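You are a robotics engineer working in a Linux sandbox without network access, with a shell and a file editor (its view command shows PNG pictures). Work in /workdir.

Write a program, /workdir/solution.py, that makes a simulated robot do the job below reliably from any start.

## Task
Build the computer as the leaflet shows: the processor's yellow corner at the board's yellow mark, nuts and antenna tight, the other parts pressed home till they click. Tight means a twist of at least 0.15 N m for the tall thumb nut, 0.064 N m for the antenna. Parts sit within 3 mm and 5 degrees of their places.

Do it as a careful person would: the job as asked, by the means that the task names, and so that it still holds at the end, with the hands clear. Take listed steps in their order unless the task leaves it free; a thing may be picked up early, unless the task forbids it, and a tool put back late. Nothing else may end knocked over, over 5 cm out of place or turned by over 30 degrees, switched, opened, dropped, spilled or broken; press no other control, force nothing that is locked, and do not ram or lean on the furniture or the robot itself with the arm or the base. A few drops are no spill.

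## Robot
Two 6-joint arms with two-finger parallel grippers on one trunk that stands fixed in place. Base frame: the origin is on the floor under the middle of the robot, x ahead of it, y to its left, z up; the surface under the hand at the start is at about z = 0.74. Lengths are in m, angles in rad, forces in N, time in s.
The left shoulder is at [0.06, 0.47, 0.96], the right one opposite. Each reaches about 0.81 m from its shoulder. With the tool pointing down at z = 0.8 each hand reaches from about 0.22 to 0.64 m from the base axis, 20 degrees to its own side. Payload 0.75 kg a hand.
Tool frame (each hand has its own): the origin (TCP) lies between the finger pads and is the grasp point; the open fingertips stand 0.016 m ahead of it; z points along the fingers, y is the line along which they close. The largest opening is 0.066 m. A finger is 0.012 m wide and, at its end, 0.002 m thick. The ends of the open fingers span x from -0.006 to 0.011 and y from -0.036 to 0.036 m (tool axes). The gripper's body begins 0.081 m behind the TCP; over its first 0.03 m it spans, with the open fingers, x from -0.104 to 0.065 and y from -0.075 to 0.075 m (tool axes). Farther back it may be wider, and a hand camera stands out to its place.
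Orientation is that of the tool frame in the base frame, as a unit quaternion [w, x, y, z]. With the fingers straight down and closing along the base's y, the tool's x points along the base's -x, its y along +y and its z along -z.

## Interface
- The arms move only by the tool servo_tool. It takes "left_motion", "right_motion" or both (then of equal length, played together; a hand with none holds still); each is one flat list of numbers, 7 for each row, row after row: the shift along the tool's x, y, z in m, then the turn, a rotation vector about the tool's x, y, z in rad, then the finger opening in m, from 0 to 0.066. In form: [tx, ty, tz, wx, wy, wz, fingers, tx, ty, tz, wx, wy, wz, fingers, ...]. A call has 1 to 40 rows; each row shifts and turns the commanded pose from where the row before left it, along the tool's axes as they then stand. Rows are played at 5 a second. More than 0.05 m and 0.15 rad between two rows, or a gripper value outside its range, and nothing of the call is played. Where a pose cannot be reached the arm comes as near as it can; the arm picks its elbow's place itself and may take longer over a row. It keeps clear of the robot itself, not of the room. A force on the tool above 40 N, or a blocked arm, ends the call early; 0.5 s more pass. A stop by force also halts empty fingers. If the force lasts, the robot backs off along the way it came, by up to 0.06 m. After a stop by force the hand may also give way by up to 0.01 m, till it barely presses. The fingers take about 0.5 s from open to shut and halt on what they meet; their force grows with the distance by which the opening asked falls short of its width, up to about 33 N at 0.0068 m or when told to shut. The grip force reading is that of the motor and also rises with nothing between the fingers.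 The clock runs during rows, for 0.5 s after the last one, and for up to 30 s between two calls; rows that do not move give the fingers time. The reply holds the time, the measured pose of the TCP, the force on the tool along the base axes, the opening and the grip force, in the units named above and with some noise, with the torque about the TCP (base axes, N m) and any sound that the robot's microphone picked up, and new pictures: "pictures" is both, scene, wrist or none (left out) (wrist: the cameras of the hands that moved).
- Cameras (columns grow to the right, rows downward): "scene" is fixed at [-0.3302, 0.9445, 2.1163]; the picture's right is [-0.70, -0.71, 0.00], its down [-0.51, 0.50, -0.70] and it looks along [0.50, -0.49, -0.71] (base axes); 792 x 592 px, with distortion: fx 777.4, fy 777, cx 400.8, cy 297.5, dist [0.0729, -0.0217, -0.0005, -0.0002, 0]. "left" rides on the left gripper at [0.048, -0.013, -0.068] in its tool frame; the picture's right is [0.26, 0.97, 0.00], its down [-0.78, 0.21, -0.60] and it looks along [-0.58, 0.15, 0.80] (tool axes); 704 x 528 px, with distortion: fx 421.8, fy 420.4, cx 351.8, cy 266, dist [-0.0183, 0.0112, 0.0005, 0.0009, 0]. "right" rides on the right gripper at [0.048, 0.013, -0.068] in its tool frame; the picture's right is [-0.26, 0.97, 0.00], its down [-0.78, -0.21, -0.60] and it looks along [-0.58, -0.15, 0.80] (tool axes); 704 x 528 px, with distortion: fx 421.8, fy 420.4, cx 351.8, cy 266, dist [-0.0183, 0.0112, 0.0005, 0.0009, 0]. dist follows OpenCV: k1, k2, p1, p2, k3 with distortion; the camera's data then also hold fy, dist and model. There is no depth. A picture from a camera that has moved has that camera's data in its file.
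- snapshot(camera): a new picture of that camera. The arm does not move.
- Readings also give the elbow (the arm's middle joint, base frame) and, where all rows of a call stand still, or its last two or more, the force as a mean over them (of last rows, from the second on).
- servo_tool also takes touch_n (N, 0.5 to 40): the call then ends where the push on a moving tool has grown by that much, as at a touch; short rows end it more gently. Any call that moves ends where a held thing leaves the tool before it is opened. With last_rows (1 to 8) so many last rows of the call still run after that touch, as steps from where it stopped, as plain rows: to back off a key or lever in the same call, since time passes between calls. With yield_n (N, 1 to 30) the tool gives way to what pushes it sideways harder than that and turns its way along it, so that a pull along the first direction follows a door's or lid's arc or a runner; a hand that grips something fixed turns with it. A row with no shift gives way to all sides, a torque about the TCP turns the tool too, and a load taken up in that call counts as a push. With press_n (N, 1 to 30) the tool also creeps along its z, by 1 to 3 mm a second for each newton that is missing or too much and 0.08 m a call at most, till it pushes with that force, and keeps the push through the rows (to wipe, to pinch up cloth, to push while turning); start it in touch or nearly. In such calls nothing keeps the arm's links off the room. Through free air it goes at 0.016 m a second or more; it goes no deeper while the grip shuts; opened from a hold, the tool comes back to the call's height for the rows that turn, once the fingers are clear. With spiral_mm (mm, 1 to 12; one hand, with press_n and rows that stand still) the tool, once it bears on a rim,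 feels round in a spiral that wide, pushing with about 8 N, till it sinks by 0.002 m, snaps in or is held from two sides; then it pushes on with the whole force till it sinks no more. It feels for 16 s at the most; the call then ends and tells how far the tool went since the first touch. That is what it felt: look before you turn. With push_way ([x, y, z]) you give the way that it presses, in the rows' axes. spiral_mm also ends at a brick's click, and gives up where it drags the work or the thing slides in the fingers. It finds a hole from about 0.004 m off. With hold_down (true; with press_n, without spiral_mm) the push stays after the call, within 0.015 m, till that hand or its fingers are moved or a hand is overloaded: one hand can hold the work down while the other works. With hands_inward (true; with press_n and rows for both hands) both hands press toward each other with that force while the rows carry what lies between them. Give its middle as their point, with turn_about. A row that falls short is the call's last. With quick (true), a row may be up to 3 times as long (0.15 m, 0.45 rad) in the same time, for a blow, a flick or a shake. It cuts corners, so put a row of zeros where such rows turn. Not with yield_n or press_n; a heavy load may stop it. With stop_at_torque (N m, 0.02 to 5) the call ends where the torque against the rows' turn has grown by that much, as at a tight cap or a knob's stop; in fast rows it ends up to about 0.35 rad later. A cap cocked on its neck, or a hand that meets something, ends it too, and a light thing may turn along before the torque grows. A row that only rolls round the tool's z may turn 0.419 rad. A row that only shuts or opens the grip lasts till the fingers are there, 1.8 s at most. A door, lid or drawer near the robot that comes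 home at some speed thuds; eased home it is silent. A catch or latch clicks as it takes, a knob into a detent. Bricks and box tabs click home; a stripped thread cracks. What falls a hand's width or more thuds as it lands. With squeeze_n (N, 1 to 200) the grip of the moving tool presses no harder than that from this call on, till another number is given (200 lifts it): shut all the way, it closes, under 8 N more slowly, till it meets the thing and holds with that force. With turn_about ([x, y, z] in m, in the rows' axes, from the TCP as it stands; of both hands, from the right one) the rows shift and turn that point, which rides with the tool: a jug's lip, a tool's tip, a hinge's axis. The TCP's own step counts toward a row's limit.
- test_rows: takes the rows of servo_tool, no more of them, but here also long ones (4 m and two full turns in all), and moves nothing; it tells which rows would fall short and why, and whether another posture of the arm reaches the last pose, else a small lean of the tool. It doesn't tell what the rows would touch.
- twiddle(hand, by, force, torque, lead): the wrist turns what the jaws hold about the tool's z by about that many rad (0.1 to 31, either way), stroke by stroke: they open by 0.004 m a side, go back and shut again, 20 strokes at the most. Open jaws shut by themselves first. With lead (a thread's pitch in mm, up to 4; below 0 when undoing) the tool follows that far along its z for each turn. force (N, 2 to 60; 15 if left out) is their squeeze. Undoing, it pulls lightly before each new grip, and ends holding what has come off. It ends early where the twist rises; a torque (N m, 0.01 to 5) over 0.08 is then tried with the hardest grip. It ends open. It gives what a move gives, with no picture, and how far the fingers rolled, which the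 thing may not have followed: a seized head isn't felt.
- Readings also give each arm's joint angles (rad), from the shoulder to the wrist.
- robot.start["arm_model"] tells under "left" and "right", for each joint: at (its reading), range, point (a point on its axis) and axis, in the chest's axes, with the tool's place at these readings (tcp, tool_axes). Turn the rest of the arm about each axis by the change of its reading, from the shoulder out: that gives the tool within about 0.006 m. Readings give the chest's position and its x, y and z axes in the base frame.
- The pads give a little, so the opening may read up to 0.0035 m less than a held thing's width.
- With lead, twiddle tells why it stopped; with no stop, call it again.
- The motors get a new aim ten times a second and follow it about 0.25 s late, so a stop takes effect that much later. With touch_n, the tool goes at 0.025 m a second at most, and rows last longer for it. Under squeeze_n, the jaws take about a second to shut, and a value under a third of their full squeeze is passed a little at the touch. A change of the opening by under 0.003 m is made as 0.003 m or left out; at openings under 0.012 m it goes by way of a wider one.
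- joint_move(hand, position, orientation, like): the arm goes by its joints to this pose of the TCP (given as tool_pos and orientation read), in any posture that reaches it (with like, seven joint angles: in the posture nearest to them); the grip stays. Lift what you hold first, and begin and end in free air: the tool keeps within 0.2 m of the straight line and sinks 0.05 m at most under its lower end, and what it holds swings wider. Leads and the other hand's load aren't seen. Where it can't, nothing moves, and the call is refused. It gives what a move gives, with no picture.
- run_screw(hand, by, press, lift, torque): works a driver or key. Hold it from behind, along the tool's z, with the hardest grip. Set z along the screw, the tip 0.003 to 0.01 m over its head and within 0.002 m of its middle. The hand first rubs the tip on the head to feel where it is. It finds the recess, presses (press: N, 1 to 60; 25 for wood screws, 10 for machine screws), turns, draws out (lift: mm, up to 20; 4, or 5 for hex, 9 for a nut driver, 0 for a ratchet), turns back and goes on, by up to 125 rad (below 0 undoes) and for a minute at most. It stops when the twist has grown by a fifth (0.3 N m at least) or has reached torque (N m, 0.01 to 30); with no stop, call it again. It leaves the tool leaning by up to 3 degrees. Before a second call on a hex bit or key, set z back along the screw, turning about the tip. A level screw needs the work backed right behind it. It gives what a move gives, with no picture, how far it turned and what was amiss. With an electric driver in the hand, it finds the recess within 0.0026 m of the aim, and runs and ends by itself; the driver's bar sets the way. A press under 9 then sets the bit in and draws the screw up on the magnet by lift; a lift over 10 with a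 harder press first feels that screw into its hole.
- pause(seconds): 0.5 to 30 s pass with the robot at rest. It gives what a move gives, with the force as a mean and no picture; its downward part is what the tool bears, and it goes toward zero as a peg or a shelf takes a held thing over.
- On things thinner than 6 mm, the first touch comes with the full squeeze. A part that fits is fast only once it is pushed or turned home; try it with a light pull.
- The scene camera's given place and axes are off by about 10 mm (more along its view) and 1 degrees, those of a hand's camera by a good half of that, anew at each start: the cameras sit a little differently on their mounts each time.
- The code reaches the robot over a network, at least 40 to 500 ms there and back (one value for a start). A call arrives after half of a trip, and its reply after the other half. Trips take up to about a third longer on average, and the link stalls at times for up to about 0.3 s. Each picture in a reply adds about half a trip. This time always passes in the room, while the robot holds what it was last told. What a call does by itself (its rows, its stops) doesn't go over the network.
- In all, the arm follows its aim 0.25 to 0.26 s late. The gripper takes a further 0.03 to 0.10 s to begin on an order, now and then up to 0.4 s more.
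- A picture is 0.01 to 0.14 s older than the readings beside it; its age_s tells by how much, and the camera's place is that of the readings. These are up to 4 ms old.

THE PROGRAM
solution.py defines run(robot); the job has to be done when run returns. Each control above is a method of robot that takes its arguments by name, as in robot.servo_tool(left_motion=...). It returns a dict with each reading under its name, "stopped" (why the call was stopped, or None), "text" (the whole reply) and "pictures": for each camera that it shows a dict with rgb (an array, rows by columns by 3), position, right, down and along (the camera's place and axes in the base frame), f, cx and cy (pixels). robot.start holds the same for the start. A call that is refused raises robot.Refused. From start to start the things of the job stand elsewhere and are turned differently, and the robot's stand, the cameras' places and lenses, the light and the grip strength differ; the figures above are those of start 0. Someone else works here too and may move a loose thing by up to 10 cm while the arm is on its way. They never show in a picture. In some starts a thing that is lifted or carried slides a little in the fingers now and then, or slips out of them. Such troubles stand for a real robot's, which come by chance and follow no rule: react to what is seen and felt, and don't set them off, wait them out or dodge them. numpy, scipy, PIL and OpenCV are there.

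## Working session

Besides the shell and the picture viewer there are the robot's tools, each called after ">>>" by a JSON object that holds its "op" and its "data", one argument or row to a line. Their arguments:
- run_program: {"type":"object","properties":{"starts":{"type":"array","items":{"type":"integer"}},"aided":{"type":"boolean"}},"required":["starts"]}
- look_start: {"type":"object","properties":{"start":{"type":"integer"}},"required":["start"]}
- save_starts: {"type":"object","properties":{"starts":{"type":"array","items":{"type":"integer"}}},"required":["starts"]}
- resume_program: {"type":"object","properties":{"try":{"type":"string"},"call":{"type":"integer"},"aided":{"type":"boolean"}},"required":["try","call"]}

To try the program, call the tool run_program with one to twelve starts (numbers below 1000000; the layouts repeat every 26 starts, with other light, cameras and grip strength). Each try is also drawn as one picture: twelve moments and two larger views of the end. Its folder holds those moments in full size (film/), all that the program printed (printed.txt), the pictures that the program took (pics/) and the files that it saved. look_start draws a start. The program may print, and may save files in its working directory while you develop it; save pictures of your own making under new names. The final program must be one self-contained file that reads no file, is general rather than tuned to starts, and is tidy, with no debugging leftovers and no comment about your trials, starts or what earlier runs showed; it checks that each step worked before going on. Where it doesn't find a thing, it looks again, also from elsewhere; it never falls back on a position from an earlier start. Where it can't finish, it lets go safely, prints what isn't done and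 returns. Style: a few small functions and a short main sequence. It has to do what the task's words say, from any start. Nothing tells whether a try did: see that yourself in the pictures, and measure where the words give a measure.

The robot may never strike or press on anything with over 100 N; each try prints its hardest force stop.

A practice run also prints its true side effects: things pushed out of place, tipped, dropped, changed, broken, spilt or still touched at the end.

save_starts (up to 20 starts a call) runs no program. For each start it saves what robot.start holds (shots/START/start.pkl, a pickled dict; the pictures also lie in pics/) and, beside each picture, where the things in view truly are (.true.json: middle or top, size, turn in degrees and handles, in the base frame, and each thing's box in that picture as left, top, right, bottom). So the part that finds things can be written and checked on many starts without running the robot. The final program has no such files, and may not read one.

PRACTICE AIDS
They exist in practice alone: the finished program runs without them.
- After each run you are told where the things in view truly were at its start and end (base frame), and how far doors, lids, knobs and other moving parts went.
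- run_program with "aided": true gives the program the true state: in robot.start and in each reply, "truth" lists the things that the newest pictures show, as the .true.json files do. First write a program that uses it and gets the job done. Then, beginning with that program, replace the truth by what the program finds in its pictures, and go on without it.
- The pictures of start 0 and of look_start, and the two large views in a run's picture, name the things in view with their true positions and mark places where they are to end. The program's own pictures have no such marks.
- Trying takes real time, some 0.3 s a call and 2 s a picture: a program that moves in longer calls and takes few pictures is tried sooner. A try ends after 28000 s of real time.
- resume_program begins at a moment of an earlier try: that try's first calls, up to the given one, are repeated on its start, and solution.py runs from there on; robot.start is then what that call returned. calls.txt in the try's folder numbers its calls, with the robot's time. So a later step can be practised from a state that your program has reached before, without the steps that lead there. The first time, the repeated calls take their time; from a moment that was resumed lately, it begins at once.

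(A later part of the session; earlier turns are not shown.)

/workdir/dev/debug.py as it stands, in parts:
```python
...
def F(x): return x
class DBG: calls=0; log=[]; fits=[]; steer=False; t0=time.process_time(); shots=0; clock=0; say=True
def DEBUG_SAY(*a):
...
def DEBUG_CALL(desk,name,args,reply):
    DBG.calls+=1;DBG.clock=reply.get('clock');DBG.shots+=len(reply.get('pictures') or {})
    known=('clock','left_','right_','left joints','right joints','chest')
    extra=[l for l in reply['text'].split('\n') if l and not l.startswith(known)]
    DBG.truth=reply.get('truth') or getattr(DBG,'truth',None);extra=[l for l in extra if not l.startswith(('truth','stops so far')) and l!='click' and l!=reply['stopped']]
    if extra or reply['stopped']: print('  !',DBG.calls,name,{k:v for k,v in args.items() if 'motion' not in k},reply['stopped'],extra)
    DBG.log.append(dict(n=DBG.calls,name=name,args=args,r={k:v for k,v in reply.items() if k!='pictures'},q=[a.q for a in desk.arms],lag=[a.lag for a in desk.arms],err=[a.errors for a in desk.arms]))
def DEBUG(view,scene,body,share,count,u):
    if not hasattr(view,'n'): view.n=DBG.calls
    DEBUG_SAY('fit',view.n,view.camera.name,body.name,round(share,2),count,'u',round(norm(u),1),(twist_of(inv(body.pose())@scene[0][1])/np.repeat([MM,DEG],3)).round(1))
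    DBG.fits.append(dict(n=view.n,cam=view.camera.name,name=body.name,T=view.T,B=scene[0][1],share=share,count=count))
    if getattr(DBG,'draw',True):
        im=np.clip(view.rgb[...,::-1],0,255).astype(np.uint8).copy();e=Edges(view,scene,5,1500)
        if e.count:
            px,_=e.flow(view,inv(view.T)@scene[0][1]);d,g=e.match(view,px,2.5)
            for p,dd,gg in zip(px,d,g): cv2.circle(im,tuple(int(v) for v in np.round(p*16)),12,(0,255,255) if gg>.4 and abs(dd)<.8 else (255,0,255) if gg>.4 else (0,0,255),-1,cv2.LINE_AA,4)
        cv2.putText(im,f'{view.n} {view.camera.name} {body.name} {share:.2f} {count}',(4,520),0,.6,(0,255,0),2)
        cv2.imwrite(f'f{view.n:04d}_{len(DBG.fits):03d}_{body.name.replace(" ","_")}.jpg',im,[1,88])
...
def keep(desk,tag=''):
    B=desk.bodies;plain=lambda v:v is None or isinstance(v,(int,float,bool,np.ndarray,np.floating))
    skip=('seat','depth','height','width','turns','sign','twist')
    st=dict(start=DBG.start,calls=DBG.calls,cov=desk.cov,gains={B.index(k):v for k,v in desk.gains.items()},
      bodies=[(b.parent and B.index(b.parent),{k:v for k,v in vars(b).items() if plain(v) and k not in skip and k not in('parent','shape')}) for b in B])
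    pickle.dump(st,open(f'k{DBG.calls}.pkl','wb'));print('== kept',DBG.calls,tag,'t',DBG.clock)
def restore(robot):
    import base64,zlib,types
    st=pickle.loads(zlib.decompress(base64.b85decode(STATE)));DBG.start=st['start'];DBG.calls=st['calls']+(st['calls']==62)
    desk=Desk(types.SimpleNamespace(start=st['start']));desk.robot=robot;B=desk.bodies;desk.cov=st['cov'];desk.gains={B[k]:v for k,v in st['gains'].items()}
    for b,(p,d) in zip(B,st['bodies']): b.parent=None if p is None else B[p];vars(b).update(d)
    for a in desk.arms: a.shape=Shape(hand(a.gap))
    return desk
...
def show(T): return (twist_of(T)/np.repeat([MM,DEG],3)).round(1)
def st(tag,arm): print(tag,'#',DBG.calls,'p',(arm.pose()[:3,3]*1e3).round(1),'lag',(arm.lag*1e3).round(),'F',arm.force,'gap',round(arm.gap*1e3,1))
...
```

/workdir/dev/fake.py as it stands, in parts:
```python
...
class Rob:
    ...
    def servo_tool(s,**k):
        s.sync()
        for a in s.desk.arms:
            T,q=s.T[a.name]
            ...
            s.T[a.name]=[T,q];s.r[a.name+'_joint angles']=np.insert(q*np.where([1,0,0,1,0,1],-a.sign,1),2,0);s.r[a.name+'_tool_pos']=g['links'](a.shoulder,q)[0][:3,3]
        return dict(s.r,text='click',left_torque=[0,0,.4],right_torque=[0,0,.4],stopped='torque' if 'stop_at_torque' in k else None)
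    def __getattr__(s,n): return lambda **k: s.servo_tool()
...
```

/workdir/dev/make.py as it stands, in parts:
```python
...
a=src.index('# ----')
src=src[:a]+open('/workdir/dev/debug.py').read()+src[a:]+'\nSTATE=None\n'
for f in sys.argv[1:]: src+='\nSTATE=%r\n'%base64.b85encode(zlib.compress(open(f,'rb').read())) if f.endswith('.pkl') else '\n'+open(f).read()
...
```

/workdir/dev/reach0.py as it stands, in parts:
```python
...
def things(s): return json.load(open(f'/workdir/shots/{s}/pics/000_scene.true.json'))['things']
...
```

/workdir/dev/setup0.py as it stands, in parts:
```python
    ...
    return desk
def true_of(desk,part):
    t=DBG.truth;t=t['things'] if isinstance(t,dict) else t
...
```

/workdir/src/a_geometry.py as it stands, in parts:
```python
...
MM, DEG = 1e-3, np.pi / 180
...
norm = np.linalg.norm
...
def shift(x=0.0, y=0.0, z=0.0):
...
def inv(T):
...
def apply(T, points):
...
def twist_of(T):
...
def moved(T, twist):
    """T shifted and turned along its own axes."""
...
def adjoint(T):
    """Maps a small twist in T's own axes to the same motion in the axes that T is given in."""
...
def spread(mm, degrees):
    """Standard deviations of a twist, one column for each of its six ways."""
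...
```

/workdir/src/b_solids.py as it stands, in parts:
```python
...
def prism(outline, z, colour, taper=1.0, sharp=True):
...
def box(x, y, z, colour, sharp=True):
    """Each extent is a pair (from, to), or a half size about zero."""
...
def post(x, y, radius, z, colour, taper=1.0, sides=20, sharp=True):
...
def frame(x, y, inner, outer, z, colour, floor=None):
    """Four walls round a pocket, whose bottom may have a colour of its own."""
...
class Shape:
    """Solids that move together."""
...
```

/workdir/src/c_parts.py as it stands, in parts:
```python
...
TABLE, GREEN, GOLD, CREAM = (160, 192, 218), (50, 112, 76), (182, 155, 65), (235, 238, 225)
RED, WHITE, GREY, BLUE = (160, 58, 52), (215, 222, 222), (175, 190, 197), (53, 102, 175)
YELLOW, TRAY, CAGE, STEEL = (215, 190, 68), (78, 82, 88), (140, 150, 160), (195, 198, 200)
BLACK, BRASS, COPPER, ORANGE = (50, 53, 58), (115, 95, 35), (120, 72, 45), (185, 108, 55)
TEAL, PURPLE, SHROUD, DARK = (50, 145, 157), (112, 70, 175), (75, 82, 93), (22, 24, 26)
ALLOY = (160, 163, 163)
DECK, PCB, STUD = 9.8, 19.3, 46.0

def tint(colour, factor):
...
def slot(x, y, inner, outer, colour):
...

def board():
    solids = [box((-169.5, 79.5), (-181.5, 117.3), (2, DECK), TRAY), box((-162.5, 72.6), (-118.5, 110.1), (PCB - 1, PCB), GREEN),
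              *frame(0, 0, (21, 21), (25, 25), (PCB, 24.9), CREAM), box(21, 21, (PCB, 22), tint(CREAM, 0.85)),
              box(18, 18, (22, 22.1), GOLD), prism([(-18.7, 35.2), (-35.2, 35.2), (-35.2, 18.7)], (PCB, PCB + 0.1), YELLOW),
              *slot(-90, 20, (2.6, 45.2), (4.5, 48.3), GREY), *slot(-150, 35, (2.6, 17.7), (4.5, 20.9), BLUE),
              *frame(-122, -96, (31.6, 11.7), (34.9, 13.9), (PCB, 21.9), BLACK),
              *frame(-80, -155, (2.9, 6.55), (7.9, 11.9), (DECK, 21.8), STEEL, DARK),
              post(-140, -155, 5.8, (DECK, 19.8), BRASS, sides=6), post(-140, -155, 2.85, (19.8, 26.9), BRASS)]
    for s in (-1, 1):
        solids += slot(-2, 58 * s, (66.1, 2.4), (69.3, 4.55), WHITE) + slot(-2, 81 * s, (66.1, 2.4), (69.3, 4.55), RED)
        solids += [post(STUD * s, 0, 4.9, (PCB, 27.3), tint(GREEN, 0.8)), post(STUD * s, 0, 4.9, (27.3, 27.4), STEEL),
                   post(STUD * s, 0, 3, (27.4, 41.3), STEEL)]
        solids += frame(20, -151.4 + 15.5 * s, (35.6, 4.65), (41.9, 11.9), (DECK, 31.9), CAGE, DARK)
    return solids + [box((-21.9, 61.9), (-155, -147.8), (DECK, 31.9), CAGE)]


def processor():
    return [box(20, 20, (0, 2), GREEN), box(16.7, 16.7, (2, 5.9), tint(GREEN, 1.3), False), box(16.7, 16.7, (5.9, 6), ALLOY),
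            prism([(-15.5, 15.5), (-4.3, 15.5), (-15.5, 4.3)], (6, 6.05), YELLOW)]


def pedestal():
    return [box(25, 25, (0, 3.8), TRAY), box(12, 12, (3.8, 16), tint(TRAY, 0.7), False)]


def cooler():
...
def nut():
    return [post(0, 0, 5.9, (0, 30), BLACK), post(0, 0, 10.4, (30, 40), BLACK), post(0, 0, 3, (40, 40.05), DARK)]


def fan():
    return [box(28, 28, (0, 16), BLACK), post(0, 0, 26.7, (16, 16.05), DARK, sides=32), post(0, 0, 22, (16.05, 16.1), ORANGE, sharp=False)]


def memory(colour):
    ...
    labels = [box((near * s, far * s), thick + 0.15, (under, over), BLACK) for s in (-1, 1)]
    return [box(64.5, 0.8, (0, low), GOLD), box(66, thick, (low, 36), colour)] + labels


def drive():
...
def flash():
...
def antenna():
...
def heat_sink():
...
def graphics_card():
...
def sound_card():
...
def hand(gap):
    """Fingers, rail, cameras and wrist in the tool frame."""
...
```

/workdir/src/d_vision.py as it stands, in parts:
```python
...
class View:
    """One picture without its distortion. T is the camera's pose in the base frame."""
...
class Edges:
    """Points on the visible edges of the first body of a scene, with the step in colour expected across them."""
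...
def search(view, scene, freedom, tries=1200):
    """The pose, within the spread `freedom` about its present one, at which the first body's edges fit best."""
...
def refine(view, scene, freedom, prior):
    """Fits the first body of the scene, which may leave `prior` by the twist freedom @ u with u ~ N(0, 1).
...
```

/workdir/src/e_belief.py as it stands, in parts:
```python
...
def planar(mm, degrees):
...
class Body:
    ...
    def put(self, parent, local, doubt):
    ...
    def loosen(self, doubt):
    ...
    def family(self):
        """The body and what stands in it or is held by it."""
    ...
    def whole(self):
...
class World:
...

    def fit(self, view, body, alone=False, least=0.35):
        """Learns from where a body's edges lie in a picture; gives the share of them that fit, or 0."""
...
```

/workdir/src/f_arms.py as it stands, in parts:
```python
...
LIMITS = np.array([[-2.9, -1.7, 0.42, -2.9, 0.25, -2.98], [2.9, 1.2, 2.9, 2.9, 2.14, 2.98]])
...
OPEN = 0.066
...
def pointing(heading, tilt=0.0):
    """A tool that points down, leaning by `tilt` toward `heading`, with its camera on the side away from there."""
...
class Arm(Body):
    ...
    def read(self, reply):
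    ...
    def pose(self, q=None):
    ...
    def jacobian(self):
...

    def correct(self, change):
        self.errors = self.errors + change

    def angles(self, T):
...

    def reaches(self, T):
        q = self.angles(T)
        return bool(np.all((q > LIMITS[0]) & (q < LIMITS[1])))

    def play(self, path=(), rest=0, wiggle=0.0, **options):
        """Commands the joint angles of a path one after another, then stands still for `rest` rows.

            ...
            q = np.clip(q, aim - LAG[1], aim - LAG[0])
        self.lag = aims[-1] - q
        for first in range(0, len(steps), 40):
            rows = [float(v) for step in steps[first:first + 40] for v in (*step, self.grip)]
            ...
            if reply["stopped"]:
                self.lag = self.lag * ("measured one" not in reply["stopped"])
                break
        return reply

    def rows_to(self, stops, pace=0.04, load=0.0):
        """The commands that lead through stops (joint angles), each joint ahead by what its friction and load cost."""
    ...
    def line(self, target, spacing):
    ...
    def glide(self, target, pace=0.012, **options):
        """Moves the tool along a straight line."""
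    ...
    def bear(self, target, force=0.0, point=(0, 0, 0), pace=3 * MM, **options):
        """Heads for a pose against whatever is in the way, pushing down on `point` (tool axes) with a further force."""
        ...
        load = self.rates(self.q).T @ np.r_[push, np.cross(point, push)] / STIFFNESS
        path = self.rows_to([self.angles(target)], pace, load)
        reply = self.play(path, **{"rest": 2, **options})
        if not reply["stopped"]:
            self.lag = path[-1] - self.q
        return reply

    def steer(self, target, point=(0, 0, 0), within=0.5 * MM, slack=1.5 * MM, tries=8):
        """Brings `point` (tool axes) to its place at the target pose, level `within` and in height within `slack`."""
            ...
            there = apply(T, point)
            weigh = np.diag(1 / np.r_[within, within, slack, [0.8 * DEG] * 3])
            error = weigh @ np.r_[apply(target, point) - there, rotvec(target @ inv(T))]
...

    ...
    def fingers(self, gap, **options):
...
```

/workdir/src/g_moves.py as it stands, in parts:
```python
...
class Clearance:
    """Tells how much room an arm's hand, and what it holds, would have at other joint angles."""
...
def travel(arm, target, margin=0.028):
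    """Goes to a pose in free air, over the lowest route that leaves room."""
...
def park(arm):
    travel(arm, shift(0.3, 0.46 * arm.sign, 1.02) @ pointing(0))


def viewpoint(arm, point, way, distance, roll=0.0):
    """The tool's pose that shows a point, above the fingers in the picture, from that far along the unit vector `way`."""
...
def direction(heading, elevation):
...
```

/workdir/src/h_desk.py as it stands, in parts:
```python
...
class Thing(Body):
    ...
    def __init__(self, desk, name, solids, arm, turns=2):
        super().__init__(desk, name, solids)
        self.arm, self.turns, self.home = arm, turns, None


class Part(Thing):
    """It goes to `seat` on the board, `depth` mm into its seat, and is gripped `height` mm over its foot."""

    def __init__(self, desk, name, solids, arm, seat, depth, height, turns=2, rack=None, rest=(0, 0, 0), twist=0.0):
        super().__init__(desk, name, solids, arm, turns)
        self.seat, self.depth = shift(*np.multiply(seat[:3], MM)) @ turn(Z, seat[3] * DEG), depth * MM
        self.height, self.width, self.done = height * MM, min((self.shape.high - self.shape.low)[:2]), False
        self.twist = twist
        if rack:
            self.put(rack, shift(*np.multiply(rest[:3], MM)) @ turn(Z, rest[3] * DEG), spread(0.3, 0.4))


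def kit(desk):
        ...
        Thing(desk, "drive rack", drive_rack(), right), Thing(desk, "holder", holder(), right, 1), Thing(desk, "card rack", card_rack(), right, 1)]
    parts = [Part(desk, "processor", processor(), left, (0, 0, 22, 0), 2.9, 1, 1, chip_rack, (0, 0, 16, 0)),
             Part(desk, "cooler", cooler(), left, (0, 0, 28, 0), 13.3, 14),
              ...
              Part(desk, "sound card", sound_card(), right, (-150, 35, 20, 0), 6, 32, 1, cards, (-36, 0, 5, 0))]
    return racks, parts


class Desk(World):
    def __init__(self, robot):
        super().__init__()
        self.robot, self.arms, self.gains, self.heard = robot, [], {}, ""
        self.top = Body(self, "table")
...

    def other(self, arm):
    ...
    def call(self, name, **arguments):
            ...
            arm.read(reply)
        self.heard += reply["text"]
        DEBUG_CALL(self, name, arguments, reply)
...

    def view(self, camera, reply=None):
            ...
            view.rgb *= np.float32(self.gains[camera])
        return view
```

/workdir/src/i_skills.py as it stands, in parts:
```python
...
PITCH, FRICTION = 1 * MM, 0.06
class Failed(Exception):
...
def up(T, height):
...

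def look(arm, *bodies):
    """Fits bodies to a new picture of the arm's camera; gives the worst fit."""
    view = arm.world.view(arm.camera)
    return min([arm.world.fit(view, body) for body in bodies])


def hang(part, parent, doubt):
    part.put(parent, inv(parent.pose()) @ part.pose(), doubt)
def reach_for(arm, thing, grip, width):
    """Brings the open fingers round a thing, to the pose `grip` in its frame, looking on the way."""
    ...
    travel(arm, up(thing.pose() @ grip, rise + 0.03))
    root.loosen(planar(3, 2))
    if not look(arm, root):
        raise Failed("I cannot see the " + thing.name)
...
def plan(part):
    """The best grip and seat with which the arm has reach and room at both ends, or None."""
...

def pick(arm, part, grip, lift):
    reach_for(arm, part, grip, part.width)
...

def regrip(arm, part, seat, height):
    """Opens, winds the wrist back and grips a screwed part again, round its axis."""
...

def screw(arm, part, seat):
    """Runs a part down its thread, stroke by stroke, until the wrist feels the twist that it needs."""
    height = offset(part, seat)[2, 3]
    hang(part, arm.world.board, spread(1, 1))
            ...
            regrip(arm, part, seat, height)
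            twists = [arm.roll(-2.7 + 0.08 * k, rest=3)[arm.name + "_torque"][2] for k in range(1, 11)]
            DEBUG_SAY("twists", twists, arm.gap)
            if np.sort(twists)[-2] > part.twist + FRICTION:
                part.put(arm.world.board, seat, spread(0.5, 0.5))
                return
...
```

```bash
cd /workdir && cp -r src /tmp/src_020 && python3 - <<'E'
import re
def sub(f,a,b):
    s=open('src/'+f).read();assert a in s,(f,a);open('src/'+f,'w').write(s.replace(a,b,1))
s=open('src/c_parts.py').read()
a=s.index('def board():');b=s.index('def pedestal')
s=s[:a]+'''def board():
    solids = [box((-169.4, 79.2), (-181.4, 117.2), (3, DECK), TRAY), box((-162.6, 72.4), (-118.3, 109.6), (PCB - 0.3, PCB), GREEN),
              *frame(0, 0, (21, 21), (25, 25), (PCB, 25.5), CREAM), box(21, 21, (PCB, 22.6), tint(CREAM, 0.85)),
              box(18, 18, (22.6, 22.7), GOLD), prism([(-18.7, 35.2), (-35.2, 35.2), (-35.2, 18.7)], (PCB, PCB + 0.1), YELLOW),
              *slot(-90, 20, (2.6, 45.1), (4.55, 48.4), GREY), *slot(-150, 35, (2.6, 17.6), (4.55, 20.9), BLUE),
              *frame(-122, -96.1, (31.5, 11.7), (35, 13.9), (PCB, 22.5), BLACK),
              *frame(-80.1, -155, (2.8, 6.5), (7.9, 12), (DECK, 22.5), STEEL, DARK),
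              post(-140.1, -155, 5.85, (DECK, 20.6), BRASS, sides=6), post(-140.1, -155, 2.85, (20.6, 27.8), BRASS)]
    for s in (-1, 1):
        solids += slot(-2.1, 58 * s, (66, 2.55), (69.3, 4.55), WHITE) + slot(-2.1, 81 * s, (66, 2.55), (69.3, 4.55), RED)
        solids += [post(STUD * s, 0, 4.95, (PCB, 28), tint(GREEN, 0.8)), post(STUD * s, 0, 4.95, (28, 28.1), STEEL),
                   post(STUD * s, 0, 3, (28.1, 42), STEEL)]
        solids += frame(19.9, -151.4 + 15.5 * s, (35.6, 4.6), (41.9, 12), (DECK, 32.7), CAGE, DARK)
    return solids + [box((-22, 61.8), (-155, -147.8), (DECK, 32.7), CAGE)]


def processor():
    return [box(18, 18, (0, 1.5), GOLD, False), box(20, 20, (1.5, 2.75), GREEN), box(16.6, 16.6, (2.75, 5.4), GREEN, False),
            box(16.6, 16.6, (5.4, 5.5), ALLOY), prism([(-14.9, 14.9), (-4.6, 14.9), (-14.9, 4.6)], (6, 6.05), YELLOW)]


'''+s[b:]
open('src/c_parts.py','w').write(s)
sub('c_parts.py','DECK, PCB, STUD = 9.8, 19.3, 46.0','DECK, PCB, STUD = 10.5, 20.0, 46.0')
sub('c_parts.py','post(0, 0, 5.9, (0, 30), BLACK), post(0, 0, 10.4, (30, 40), BLACK), post(0, 0, 3, (40, 40.05), DARK)',
 'post(0, 0, 5.95, (0, 29.3), BLACK), post(0, 0, 10.45, (29.3, 39.1), BLACK), post(0, 0, 10.45, (39.1, 40), BLACK, 0.91),\n            post(0, 0, 3.2, (40, 40.05), DARK)')
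sub('c_parts.py','box(28, 28, (0, 16), BLACK), post(0, 0, 26.7, (16, 16.05), DARK, sides=32), post(0, 0, 22, (16.05, 16.1), ORANGE, sharp=False)',
 'box(28, 28, (0, 15.5), BLACK), post(0, 0, 23, (15.5, 16), ORANGE, sharp=False)')
sub('c_parts.py','box(66, thick','box(66.2, thick')
# belief
s=open('src/e_belief.py').read();a=s.index('    def fit(self')
s=s[:a]+'''    def measure(self, view, body, doubt):
        """Searches a picture for a body that may have moved by `doubt`; gives the share of its edges that fit, and the news."""
        view.T, T, cov = view.camera.pose(), body.pose(), self.cov.copy()
        cov[body.slots, body.slots] += doubt @ doubt.T
        scene = [(body.whole(), T)] + self.scene(body.family())
        J = body.jacobian() - adjoint(inv(T) @ view.T) @ view.camera.jacobian()
        freedom = np.linalg.cholesky(J @ cov @ J.T + spread(0.1, 0.04) ** 2)
        scene[0] = (scene[0][0], search(view, scene, freedom))
        share, count, u, left = refine(view, scene, freedom, T)
        DEBUG(view, scene, body, share, count, u)
        gain = np.linalg.solve(freedom, J @ cov).T
        return share * (count >= 20 and norm(u) < 6), gain @ u, cov - gain @ (np.eye(6) - left) @ gain.T

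    def fit(self, view, body, doubts=None, least=0.35):
        """Learns from where a body's edges lie in a picture; gives the share of them that fit, or 0."""
        best = (0.0,)
        for doubt in body.doubts() if doubts is None else doubts:
            if best[0] < 0.65:
                trial = self.measure(view, body, doubt)
                best = trial if trial[0] > 1.15 * best[0] else best
        if best[0] < least:
            return 0.0
        share, change, self.cov = best
        for b in self.bodies:
            if b.local is not None:
                b.correct(change[b.slots])
        return share
'''
s=s.replace('''    def correct(self, change):''','''    def doubts(self):
        """By how much it may have moved since it was last seen: as a rule, and at worst."""
        return [spread(0, 0)]

    def correct(self, change):''',1)
open('src/e_belief.py','w').write(s)
# arms
sub('f_arms.py','''    def play(self, path=(), rest=0, wiggle=0.0, **options):''','''    def play(self, path=(), rest=0, wiggle=0.0, touching=False, **options):''')
sub('f_arms.py','''        self.lag = aims[-1] - q
        for first''','''        for first''')
sub('f_arms.py','''                self.lag = self.lag * ("measured one" not in reply["stopped"])
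                break
        return reply''','''                self.lag = np.zeros(6)
                return reply
        self.lag = aims[-1] - (self.q if touching or not len(path) else q)
        return reply''')
sub('f_arms.py','''        path = self.rows_to([self.angles(target)], pace, load)
        reply = self.play(path, **{"rest": 2, **options})
        if not reply["stopped"]:
            self.lag = path[-1] - self.q
        return reply''','''        self.loosen(np.eye(6) * 0.03 * DEG)
        return self.play(self.rows_to([self.angles(target)], pace, load), rest=3, touching=True, **options)''')
sub('f_arms.py','[0.8 * DEG] * 3','[0.8 * DEG, 0.8 * DEG, 0.6 * DEG]')
# desk
sub('h_desk.py','''        self.arm, self.turns, self.home = arm, turns, None
''','''        self.arm, self.turns, self.home = arm, turns, None

    def doubts(self):
        if self.parent is self.arm:
            slight, slid = spread(np.array([4, 2, 4]), np.array([4, 7, 4])) / 10, spread(np.array([4, 0.5, 5]), np.array([1.5, 9, 1.5]))
            return [adjoint(inv(self.local)) @ doubt for doubt in (slight, slid)]
        return [planar(0.4, 0.2), planar(10, 5)] if self.parent is self.world.top else [spread(0.4, 0.7), spread(2.5, 4)]
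''')
s=open('src/h_desk.py').read();a=s.index('    parts = [Part');b=s.index('    return racks, parts')
s=s[:a]+'''    parts = [Part(desk, "processor", processor(), left, (0, 0, 22.8, 0), 3, 3, 1, chip_rack, (0, 0, 16, 0), clicks=False),
             Part(desk, "cooler", cooler(), left, (0, 0, 29, 0), 14, 14, clicks=False),
             *[Part(desk, "thumb nut", nut(), left, (x, 0, 33, 0), 10, 27, 0, twist=0.15) for x in (STUD, -STUD)],
             Part(desk, "fan", fan(), left, (0, 0, 57, 0), 1, 4, 4)]
    for name, colour, slot_y, rack_y in (("white", WHITE, -58, -19), ("white", WHITE, 58, 57), ("red", RED, -81, -57), ("red", RED, 81, 19)):
        parts.append(Part(desk, name + " memory stick", memory(colour), left, (-2, slot_y, PCB, 0), 7, 21, 2, sticks, (0, rack_y, 5, 0)))
    parts += [Part(desk, "drive", drive(), right, (19.9, -151.4 + 15.5 * s, 12, 0), 21, 78, 2, drives, (0, 24 * s, 4, 0)) for s in (1, -1)]
    parts += [Part(desk, "flash stick", flash(), right, (-80.1, -155, 11, 0), 12, 32, 2, plugs, (0, 30, 4, 0)),
              Part(desk, "heat sink", heat_sink(), right, (-122, -96.1, PCB, 0), 3, 5),
              Part(desk, "antenna", antenna(), right, (-140.1, -155, 21, 0), 7, 40, 0, plugs, (0, -30, 15, 0), twist=0.064),
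              Part(desk, "graphics card", graphics_card(), right, (-90, 20, PCB, 0), 7, 52, 1, cards, (26, 0, 5, 0)),
              Part(desk, "sound card", sound_card(), right, (-150, 35, PCB, 0), 7, 32, 1, cards, (-36, 0, 5, 0))]
'''+s[b:]
s=s.replace('rest=(0, 0, 0), twist=0.0):','rest=(0, 0, 0), twist=0.0, clicks=True):').replace('        self.twist = twist\n','        self.twist, self.clicks = twist, clicks and not twist\n')
s=s.replace('''        self.heard += reply["text"]''','''        self.clicked |= any(line.startswith("heard") and ("snap" in line or "click" in line) for line in reply["text"].splitlines())''').replace('self.gains, self.heard = robot, [], {}, ""','self.gains, self.clicked = robot, [], {}, False')
open('src/h_desk.py','w').write(s)
# moves
s=open('src/g_moves.py').read()
s+='''

def lookouts(arm, point, distances, elevations):
    """Poses of the tool, within reach and with room round them, whose camera shows a point."""
    room, home = Clearance(arm), np.arctan2(*(arm.shoulder - point)[1::-1])
    for distance, elevation, swing, roll in itertools.product(distances, elevations, (0, 30, -30, 60, -60), (0, 80, -80)):
        T = viewpoint(arm, point, direction(home + swing * DEG, elevation * DEG), distance, roll * DEG)
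        if arm.reaches(T, 0.12) and room(arm.angles(T)) > 0.035:
            yield T


def watch(arm, body, place):
    """Brings an arm's camera to where it shows much of a body that will be at `place`, and of the board."""
    desk = arm.world
    view, scene = copy.copy(desk.view(arm.camera, desk.start)), [(body.shape, place)] + desk.scene([body, arm])

    def worth(T):
        view.T = T @ arm.camera.local
        edges = Edges(view, scene + [(arm.shape, T)], 8.0)
        return np.sqrt(abs(np.linalg.det(edges.across.T @ edges.across)))

    poses = list(lookouts(arm, place[:3, 3] + Z * 0.01, (0.2, 0.28), (30, 48)))
    DEBUG_SAY("watch", len(poses))
    if poses:
        travel(arm, max(poses, key=worth))
'''
open('src/g_moves.py','w').write(s)
sub('f_arms.py','''    def reaches(self, T):
        q = self.angles(T)
        return bool(np.all((q > LIMITS[0]) & (q < LIMITS[1])))''','''    def reaches(self, T, spare=0.0):
        q = self.angles(T)
        return bool(np.all((q > LIMITS[0] + spare) & (q < LIMITS[1] - spare)))''')
sub('g_moves.py','''copy.copy(desk.view(arm.camera, desk.start))''','''copy.copy(desk.lenses[arm.camera])''')
sub('h_desk.py','''        return view''','''        self.lenses[camera] = view
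        return view''')
sub('h_desk.py','self.robot, self.arms, self.gains, self.clicked = robot, [], {}, False','self.robot, self.arms, self.gains, self.lenses, self.clicked = robot, [], {}, {}, False')
# skills
s=open('src/i_skills.py').read()
a=s.index('def look(');b=s.index('def hang')
s=s[:a]+'''def look(arm, *bodies):
    """Fits bodies to a new picture of the arm's camera; gives the fit of the last."""
    view = arm.world.view(arm.camera)
    return [arm.world.fit(view, body) for body in bodies][-1]


'''+s[b:]
s=s.replace("    root.loosen(planar(3, 2))\n","")
a=s.index('def pick(');b=s.index('def regrip')
s=s[:a]+'''def pick(part, grip):
    arm = part.arm
    reach_for(arm, part, grip, part.width)
    arm.fingers(0)
    arm.play(rest=2)
    st("shut", arm)
    held = moved(grip, twist_of(inv(part.pose() @ grip) @ arm.pose()) * (1, 0, 1, 0, 1, 0))
    part.put(arm, inv(held), adjoint(held) @ spread(np.array([1.0, 0.5, 1.0]), np.array([1, 1.5, 1])))
    arm.glide(up(arm.pose(), 0.04), 0.005)
    before = part.local
    look(arm, part)
    DEBUG_SAY("in hand", show(inv(before) @ part.local), "grip", show(inv(grip) @ inv(part.local)))


def over(part, seat, height):
    """The tool's pose with the part that far over its seat."""
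    return up(part.world.board.pose() @ seat, height) @ inv(part.local)


def offset(part, seat):
    return inv(part.world.board.pose() @ seat) @ part.pose()


def inspect(part, seat):
    """Looks at a part and the board with both hands' cameras; gives the part's height over its seat."""
    desk = part.world
    before = offset(part, seat)
    shares = [look(arm, desk.board, part) for arm in (part.arm, desk.other(part.arm))]
    DEBUG_SEEN(part, seat, before, shares)
    if not any(shares):
        raise Failed("I have lost sight of the " + part.name)
    return offset(part, seat)[2, 3]


def enter(part, seat):
    """Lines the held part up with its seat and lowers it in; where it lands on the rim, feels for the way in."""
    arm, foot, sink = part.arm, part.local[:3, 3], min(part.depth, 5 * MM)
    for attempt in range(6):
        arm.glide(over(part, seat, part.depth + 0.004), 0.006)
        for height in (2.5 * MM, 1.5 * MM):
            inspect(part, seat)
            arm.steer(over(part, seat, part.depth + height), foot, 0.35 * MM, 0.8 * MM)
        arm.bear(over(part, seat, part.depth - sink), 3, foot)
        inside = max(part.depth - 1.5 * MM, part.depth / 2) + (sink < 2 * MM) * 2 * MM
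        if inspect(part, seat) < inside:
            return
        if attempt:
            arm.play(rest=10, press_n=9, spiral_mm=2 + attempt / 2, push_way=list(-arm.pose()[2, :3]))
            if inspect(part, seat) < inside:
                return
    raise Failed("the " + part.name + " does not go in")


def press(part, seat):
    """Pushes a part down its seat, and harder and harder till it clicks."""
    arm, foot = part.arm, part.local[:3, 3]
    while inspect(part, seat) > 7 * MM and arm.force[2] < 15:
        arm.bear(over(part, seat, offset(part, seat)[2, 3] - 5 * MM), 4, foot)
    for force in (5, 11, 17, 22, 27, 32):
        arm.bear(over(part, seat, 0), force, foot)
        st("press %d" % force, arm)
        if part.world.clicked or not part.clicks:
            return
    raise Failed("the " + part.name + " does not click")


def let_go(part):
    arm = part.arm
    arm.bear(arm.pose())
    hang(part, arm.world.board, spread(0.7, 1))
    arm.fingers(min(OPEN, part.width + 0.012))
    arm.glide(up(arm.pose(), part.shape.high[2] - part.height + 0.02))


'''+s[b:]
s=s.replace('''            twists = [arm.roll(-2.7 + 0.08 * k, rest=3)[arm.name + "_torque"][2] for k in range(1, 11)]
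            DEBUG_SAY("twists", twists, arm.gap)
            if np.sort(twists)[-2] > part.twist + FRICTION:
''','''            if tighten(arm, part.twist):
''').replace('def screw(arm, part, seat):\n    """Runs a part down its thread, stroke by stroke, until the wrist feels the twist that it needs."""\n','''def tighten(arm, twist):
    """Turns on in small steps; tells whether the wrist felt more than that twist."""
    felt = [0.0]
    while len(felt) < 12 and sorted(felt + [0.0])[-2] < 1.4 * twist + FRICTION:
        felt.append(arm.roll(arm.q[5] + arm.lag[5] + 0.45 * twist, rest=3, touching=True)[arm.name + "_torque"][2])
    DEBUG_SAY("twists", felt, arm.gap)
    return sorted(felt)[-2] > twist + FRICTION


def screw(part, seat):
    """Runs a part down its thread, stroke by stroke, until the wrist feels the twist that it needs."""
    arm = part.arm
''')
s+='''

def install(part):
    arm, desk = part.arm, part.world
    grip, seat = plan(part)
    pick(part, grip)
    DEBUG_KEEP(desk, "picked", part, seat)
    mount(part, seat)


def mount(part, seat):
    arm, desk = part.arm, part.world
    travel(arm, over(part, seat, part.depth + 0.025))
    watch(desk.other(arm), part, up(desk.board.pose() @ seat, part.depth))
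    inspect(part, seat)
    desk.clicked = False
    enter(part, seat)
    (screw if part.twist else press)(part, seat)
    let_go(part)
    inspect(part, seat)
    park(desk.other(arm))
    DEBUG_KEEP(desk, "placed", part, seat)
'''
open('src/i_skills.py','w').write(s)
d=open('dev/debug.py').read()
d=d.replace("l!='click'","l!='heard: fake click'").replace("skip=('seat','depth','height','width','turns','sign','twist')","skip=('seat','depth','height','width','turns','sign','twist','clicks')")
d=d.replace("    for a in desk.arms: a.shape=Shape(hand(a.gap))","    for a in desk.arms: a.shape=Shape(hand(a.gap));desk.lenses[a.camera]=View({**st['start']['pictures'][a.name],'rgb':np.zeros((528,704,3))},np.eye(4))")
d=d.replace("    DEBUG_SAY('fit',","    if DBG.fit: print('   .','fit',").replace("steer=False;","steer=False; fit=False;")
d=d.replace("DBG.truth=reply.get('truth') or getattr(DBG,'truth',None);","DBG.truth.update({(x['name'],tuple(x['centre'])):(DBG.calls,x) for x in things(reply)});").replace("say=True","say=True; truth={}")
d+='''def things(r):
    t=r.get('truth') or [];return t['things'] if isinstance(t,dict) else t
def true_of(desk,part):
    c=apply(part.pose(),(part.shape.low+part.shape.high)/2);g=[x for n,x in DBG.truth.values() if part.name.split()[-1] in x['name'] and n>=DBG.calls-1]
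    if not g: return '',''
    x=min(g,key=lambda x:norm(c-x['centre']));return 'true z %.0f'%(x['foot_top_z'][0]*1e3-740),((c-x['centre'])*1e3).round(1),x['tilt']
def DEBUG_SEEN(part,seat,before,shares): print('  >',DBG.calls,show(before),show(offset(part,seat)),np.round(shares,2),'F',part.arm.force,*true_of(part.world,part))
def DEBUG_KEEP(desk,tag,part=None,seat=None):
    if part: part.goal=seat
    keep(desk,tag+' '+(part.name if part else ''))
'''
open('dev/debug.py','w').write(d)
s=open('dev/setup0.py').read();open('dev/setup0.py','w').write(s[:s.index('def true_of')])
s=open('dev/fake.py').read();open('dev/fake.py','w').write(s.replace("text='click'","text='heard: fake click'"))
E
cat > dev/x9.py <<'E'
def run(robot):
    desk=restore(robot);L,R=desk.arms;B=desk.board
    B.local=B.local@shift(z=-.0007)
    for p in desk.parts[:5]: p.local=p.local@shift(z=.0007);p.local[:3,3]=p.seat[:3,3]
    for part in (desk.parts[5],desk.parts[8]): print('=====',part.name);install(part)
    park(L)
    for part in desk.parts[9:14]: print('=====',part.name);install(part)
E
python3 dev/make.py dev/x9.py runs/020_start6/k416.pkl && time python3 dev/fake.py 6 2>&1 | grep -v "^  >" | cut -c1-220 | tail -50
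```

```text
   . in hand [0. 0. 0. 0. 0. 0.] grip [ 0.   0.  -0.3  0.  -0.1  0. ]
== kept 529 picked drive t 0.0
   . right travel [ 0.414 -0.123  0.894] spare 0.004 3
   . watch 11
   . left travel [0.369 0.001 0.918] spare 0.0115 1
press 5 # 549 p [ 412.6 -124.5  841.5] lag [ 1.  5.  2. -1. -0.  0.] F [-0.2  0.   0.5] gap 8.0
   . left travel [0.3  0.46 1.02] spare 0.0108 1
== kept 555 placed drive t 0.0
===== flash stick
   . plan flash stick 0.0995 [ 0.   5.1 49.7 -3.9  3.9 89.9] 0.0 [ 0.76  0.52  1.77 -0.11  0.87 -1.26] [ 0.98  0.58  1.65 -0.06  1.   -0.57] 0.0127 0.0198
   . right travel [ 0.377 -0.191  0.843] spare 0.0088 3
   . at grip [ 0.   0.1 -0.3  0.1 -0.   0. ]
shut # 563 p [ 377.4 -190.7  794.1] lag [-1.  5.  2. -1. -0.  0.] F [-0.2  0.   0.5] gap 8.4
   . in hand [0. 0. 0. 0. 0. 0.] grip [ 0.  -0.  -0.3  0.  -0.   0. ]
== kept 565 picked flash stick t 0.0
   . right travel [ 0.312 -0.111  0.837] spare 0.0076 4
   . watch 8
   . left travel [ 0.152 -0.071  0.862] spare 0.0076 8
press 5 # 583 p [ 310.2 -113.3  795.5] lag [ 0.  5.  1. -0. -1.  0.] F [-0.2  0.   0.5] gap 8.4
   . left travel [0.3  0.46 1.02] spare 0.0085 8
== kept 590 placed flash stick t 0.0
===== heat sink
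   . plan heat sink 0.0818 [ 3.6  0.  22.6  0.  -0.   0. ] 0.0 [ 0.28  0.61  1.73 -0.    0.8   0.35] [ 1.1   0.63  1.61 -0.    0.91  1.07] 0.0053 0.0031
   . right travel [ 0.48  -0.349  0.804] spare 0.0059 3
   . at grip [ 0.1  0.  -0.3 -0.1 -0.1  0. ]
shut # 598 p [ 479.5 -349.   763.3] lag [-1.  5.  2. -0. -0.  0.] F [-0.2  0.   0.5] gap 22.0
   . in hand [0. 0. 0. 0. 0. 0.] grip [ 0.1  0.  -0.3  0.  -0.1  0. ]
== kept 600 picked heat sink t 0.0
   . right travel [ 0.27 -0.06  0.81] spare 0.001 3
   . watch 13
   . left travel [0.299 0.087 0.887] spare 0.012 1
press 5 # 617 p [269.8 -61.4 779. ] lag [  1. -22.  -1.  -1.  -1.   0.] F [-0.2  0.   0.5] gap 22.0
   . left travel [0.3  0.46 1.02] spare 0.012 1
== kept 623 placed heat sink t 0.0
===== antenna
   . plan antenna 0.0021 [-0.   0.  57.6  0.  -0.   0. ] 60.0 [ 0.57  0.46  1.81 -0.    0.88  0.04] [ 1.07  0.4   1.88 -0.    0.86  0.  ] 0.04 0.0305
   . right travel [ 0.412 -0.246  0.896] spare 0.0065 3
   . at grip [ 0.1  0.  -0.3 -0.  -0.1  0. ]
shut # 631 p [ 411.9 -245.8  813.1] lag [-1.  5.  2.  1. -0.  0.] F [-0.2  0.   0.5] gap 14.6
   . in hand [0. 0. 0. 0. 0. 0.] grip [ 0.1  0.  -0.3  0.  -0.1  0. ]
== kept 633 picked antenna t 0.0
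   . right travel [ 0.252 -0.12   0.85 ] spare 0.0076 3
   . watch 9
   . left travel [0.339 0.011 0.883] spare 0.012 1
  ! 653 servo_tool {'stop_at_torque': 0.0448} torque []
   . stroke 5.3992 0.0 0.0146 0.4 [-160.7  125.     5.4]
   . twists [0.0, 0.4, 0.4] 0.0146
   . left travel [0.3  0.46 1.02] spare 0.012 1
== kept 665 placed antenna t 0.0
calls 665 pictures 747 clock 0.0 cpu 7
real	0m6.672s
user	0m7.135s
sys	0m0.130s
```

```bash
cd /workdir && cat > dev/ed.py <<'E'
def sub(f,a,b):
    import glob
    f=glob.glob('/workdir/src/'+f+'*')[0];s=open(f).read();assert a in s,(f,a);open(f,'w').write(s.replace(a,b,1))
def between(f,a,b,new):
    import glob
    f=glob.glob('/workdir/src/'+f+'*')[0];s=open(f).read();i=s.index(a);j=s.index(b,i+1) if b else len(s);open(f,'w').write(s[:i]+new+s[j:])
E
python3 - <<'E'
exec(open('/workdir/dev/ed.py').read())
sub('i','''    shares = [look(arm, desk.board, part) for arm in (part.arm, desk.other(part.arm))]''','''    near = [arm for arm in (part.arm, desk.other(part.arm)) if norm((arm.camera.pose() - part.pose())[:3, 3]) < 0.35]
    shares = [look(arm, desk.board, part) for arm in near]''')
sub('i','''    arm = part.arm
    height = offset''','''    arm = part.arm
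    park(arm.world.other(arm))
    height = offset''')
sub('g','''    travel(arm, shift(0.3, 0.46 * arm.sign, 1.02) @ pointing(0))''','''    place = shift(0.3, 0.46 * arm.sign, 1.02) @ pointing(0)
    if norm((place - arm.pose())[:3, 3]) > 0.03:
        travel(arm, place)''')
sub('g','if arm.reaches(T, 0.12) and room','if T[0, 3] > 0.2 and arm.reaches(T, 0.12) and room')
E
sed -i 's/^    desk=restore(robot);/    desk=restore(robot);DBG.fit=False;/' dev/x9.py; python3 dev/make.py dev/x9.py runs/020_start6/k416.pkl && python3 dev/fake.py 6 2>&1 | tail -2
```

```text
== kept 662 placed antenna t 0.0
calls 662 pictures 738 clock 0.0 cpu 5
```

>>> {"op": "resume_program", "data": {
  "try": "020_start6",
  "call": 416,
  "aided": true
}}

```text
start 6: the program ran to its end; ended at 1326 s after 427 calls; force stops 2, the hardest at 40 N; side effects: none; picture: runs/021_start6/film.png
truly, at the start (base frame, m): processor middle [0.645, 0.212, 0.759], turned -108.0 degrees; cooler middle [0.605, 0.324, 0.754], turned -96.0 degrees; tall thumb nut middle [0.641, 0.413, 0.76], turned -113.0 degrees; tall thumb nut middle [0.49, 0.41, 0.76], turned -116.0 degrees; cooler fan middle [0.594, 0.478, 0.748], turned -100.0 degrees; red memory stick middle [0.422, 0.313, 0.763], turned -85.0 degrees; white memory stick middle [0.419, 0.351, 0.763], turned -85.0 degrees; white memory stick middle [0.426, 0.276, 0.763], turned -85.0 degrees; red memory stick middle [0.429, 0.238, 0.763], turned -85.0 degrees; graphics card middle [0.67, -0.311, 0.782], turned -94.0 degrees; sound card middle [0.621, -0.308, 0.773], turned -94.0 degrees; teal drive middle [0.515, -0.223, 0.794], turned -72.0 degrees; teal drive middle [0.53, -0.269, 0.794], turned -72.0 degrees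; purple heat sink middle [0.476, -0.349, 0.748], turned -92.0 degrees; yellow flash stick middle [0.38, -0.195, 0.77], turned -58.0 degrees; antenna middle [0.412, -0.246, 0.801], turned -58.0 degrees
truly, at the end (base frame, m): cooler middle [0.38, 0.044, 0.783], turned -87.0 degrees; tall thumb nut middle [0.427, 0.045, 0.793], turned 170.0 degrees; tall thumb nut middle [0.335, 0.04, 0.793], turned 134.0 degrees; cooler fan middle [0.38, 0.044, 0.805], turned -86.0 degrees; red memory stick middle [0.374, 0.123, 0.778], turned -86.0 degrees; white memory stick middle [0.417, 0.352, 0.763], turned -85.0 degrees; white memory stick middle [0.383, -0.015, 0.779], turned 94.0 degrees; red memory stick middle [0.427, 0.239, 0.763], turned -85.0 degrees; graphics card middle [0.67, -0.311, 0.782], turned -94.0 degrees; sound card middle [0.621, -0.308, 0.773], turned -94.0 degrees; teal drive middle [0.409, -0.092, 0.801], turned -86.0 degrees; teal drive middle [0.411, -0.123, 0.801], turned -86.0 degrees; purple heat sink middle [0.265, -0.06, 0.768], turned -86.0 degrees; yellow flash stick middle [0.311, -0.117, 0.778], turned -87.0 degrees; antenna middle [0.251, -0.12, 0.808], turned -42.0 degrees; computer test frame middle [0.338, 0.008, 0.762], turned -87.0 degrees
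  0.2 -0.5  0.7] [0.74 0.45] F [-1.5 -4.5  6.4] true z 21 [ 0.1 -1.1 -0.3] 3
press 5 # 755 p [269.5 -60.3 783.4] lag [-2. 20. -2.  2. -3.  7.] F [ -4.5 -10.2   5.7] gap 21.3
press 11 # 756 p [270.1 -60.1 783. ] lag [-0. 31.  2. -3. -1.  9.] F [-5.1 -9.1 13.4] gap 21.3
press 17 # 757 p [270.2 -60.1 782.9] lag [ 1. 43.  6. -7. -1. 11.] F [-2.3 -4.9 17.1] gap 21.3
  ! 758 servo_tool {} None ['heard: snap']
press 22 # 758 p [270.1 -60.1 781.6] lag [ 0. 51.  8. -5.  2. 13.] F [-0.4  0.  23.3] gap 21.3
  > 763 [-0.3 -0.5 -0.4 -0.1 -0.1  0.9] [-0.2 -0.2  0.2 -0.2  0.1  0.8] [0.8  0.79] F [-0.4  0.2 -7.3] true z 20 [-0.2 -0.6 -0.4] 0
   . left travel [0.3  0.46 1.02] spare 0.012 1
== kept 764 placed heat sink t 1189.4
===== antenna
   . plan antenna 0.0022 [-0.   0.  57.6  0.  -0.   0. ] 60.0 [ 0.56  0.46  1.8  -0.    0.88  0.04] [ 1.07  0.4   1.88 -0.    0.86 -0.  ] 0.04 0.0278
   . right travel [ 0.413 -0.248  0.896] spare 0.0044 3
   . at grip [-0.2 -0.3  0.1  0.1  0.4  0.1]
shut # 780 p [ 412.8 -246.3  812.6] lag [ 1.  5. -2. -4.  1. 13.] F [-3.9 -2.2  2.4] gap 12.7
   . in hand [-0.1  0.1  0.4  0.1 -0.7 -0. ] grip [-1.2 -0.   0.4  0.1  1.  -0. ]
== kept 782 picked antenna t 1214.1
   . right travel [ 0.253 -0.118  0.85 ] spare 0.0076 3
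   . watch 3
   . left travel [0.339 0.012 0.883] spare 0.012 1
  > 786 [ 3.6 -4.5 35.4 -0.8 -0.7  0.2] [ 4.6 -3.4 34.8 -0.9 -0.8  0. ] [0.45 0.39] F [1.1 0.7 3.6] true z 55 [ 0.4 -1.  -0.3] 1
  > 789 [ 0.9  0.6 13.8 -0.  -0.7 -0.2] [ 0.3  0.5 12.8 -0.1 -0.6 -0.2] [0.49 0.  ] F [1.4 1.3 4.4] true z 34 [ 0.3 -2.4 -0.3] 0
  > 794 [-0.2  0.2  9.2  0.1  0.1  0.1] [ 0.2  0.1  9.1  0.1 -0.1  0.3] [0.44 0.  ] F [-3.1 -6.2  1.5] true z 30 [ 1.  -1.   0.1] 1
  > 797 [ 0.3 -0.4  2.9 -0.1  0.   0.3] [ 0.1 -0.2  3.4 -0.1 -0.1  0.3] [0.47 0.  ] F [-1.4 -3.4 11. ] true z 24 [ 1.5 -1.8 -0.7] 0
   . left travel [0.3  0.46 1.02] spare 0.011 1
   . stroke 5.408 0.0024 0.0127 0.08 [1.5 0.2 0.2]
   . stroke 5.384 0.0016 0.0127 0.13 [1.5 0.2 0.2]
   . stroke 5.382 0.0007 0.0125 0.04 [2.5 0.2 1.2]
  ! 830 servo_tool {'stop_at_torque': 0.0448} stopped in row 9 (right hand): the torque grew by the amount asked; the commanded pose is now the measured one []
   . stroke 3.175 0.0002 0.0127 -0.23 [1.5 0.2 2.2]
   . twists [0.0, 0.17, 0.1, 0.11, 0.25] 0.0127
  > 843 [ 0.  0.  0. -0.  0. -0.] [ 0.2  0.3 -0.2 -0.5 -0.8 -0.1] [0.58] F [-0.1 -0.2 -7.1] true z 21 [ 0.4  0.2 -1.3] 0
== kept 843 placed antenna t 1325.6
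calls 843 pictures 124 clock 1325.6 cpu 43
```

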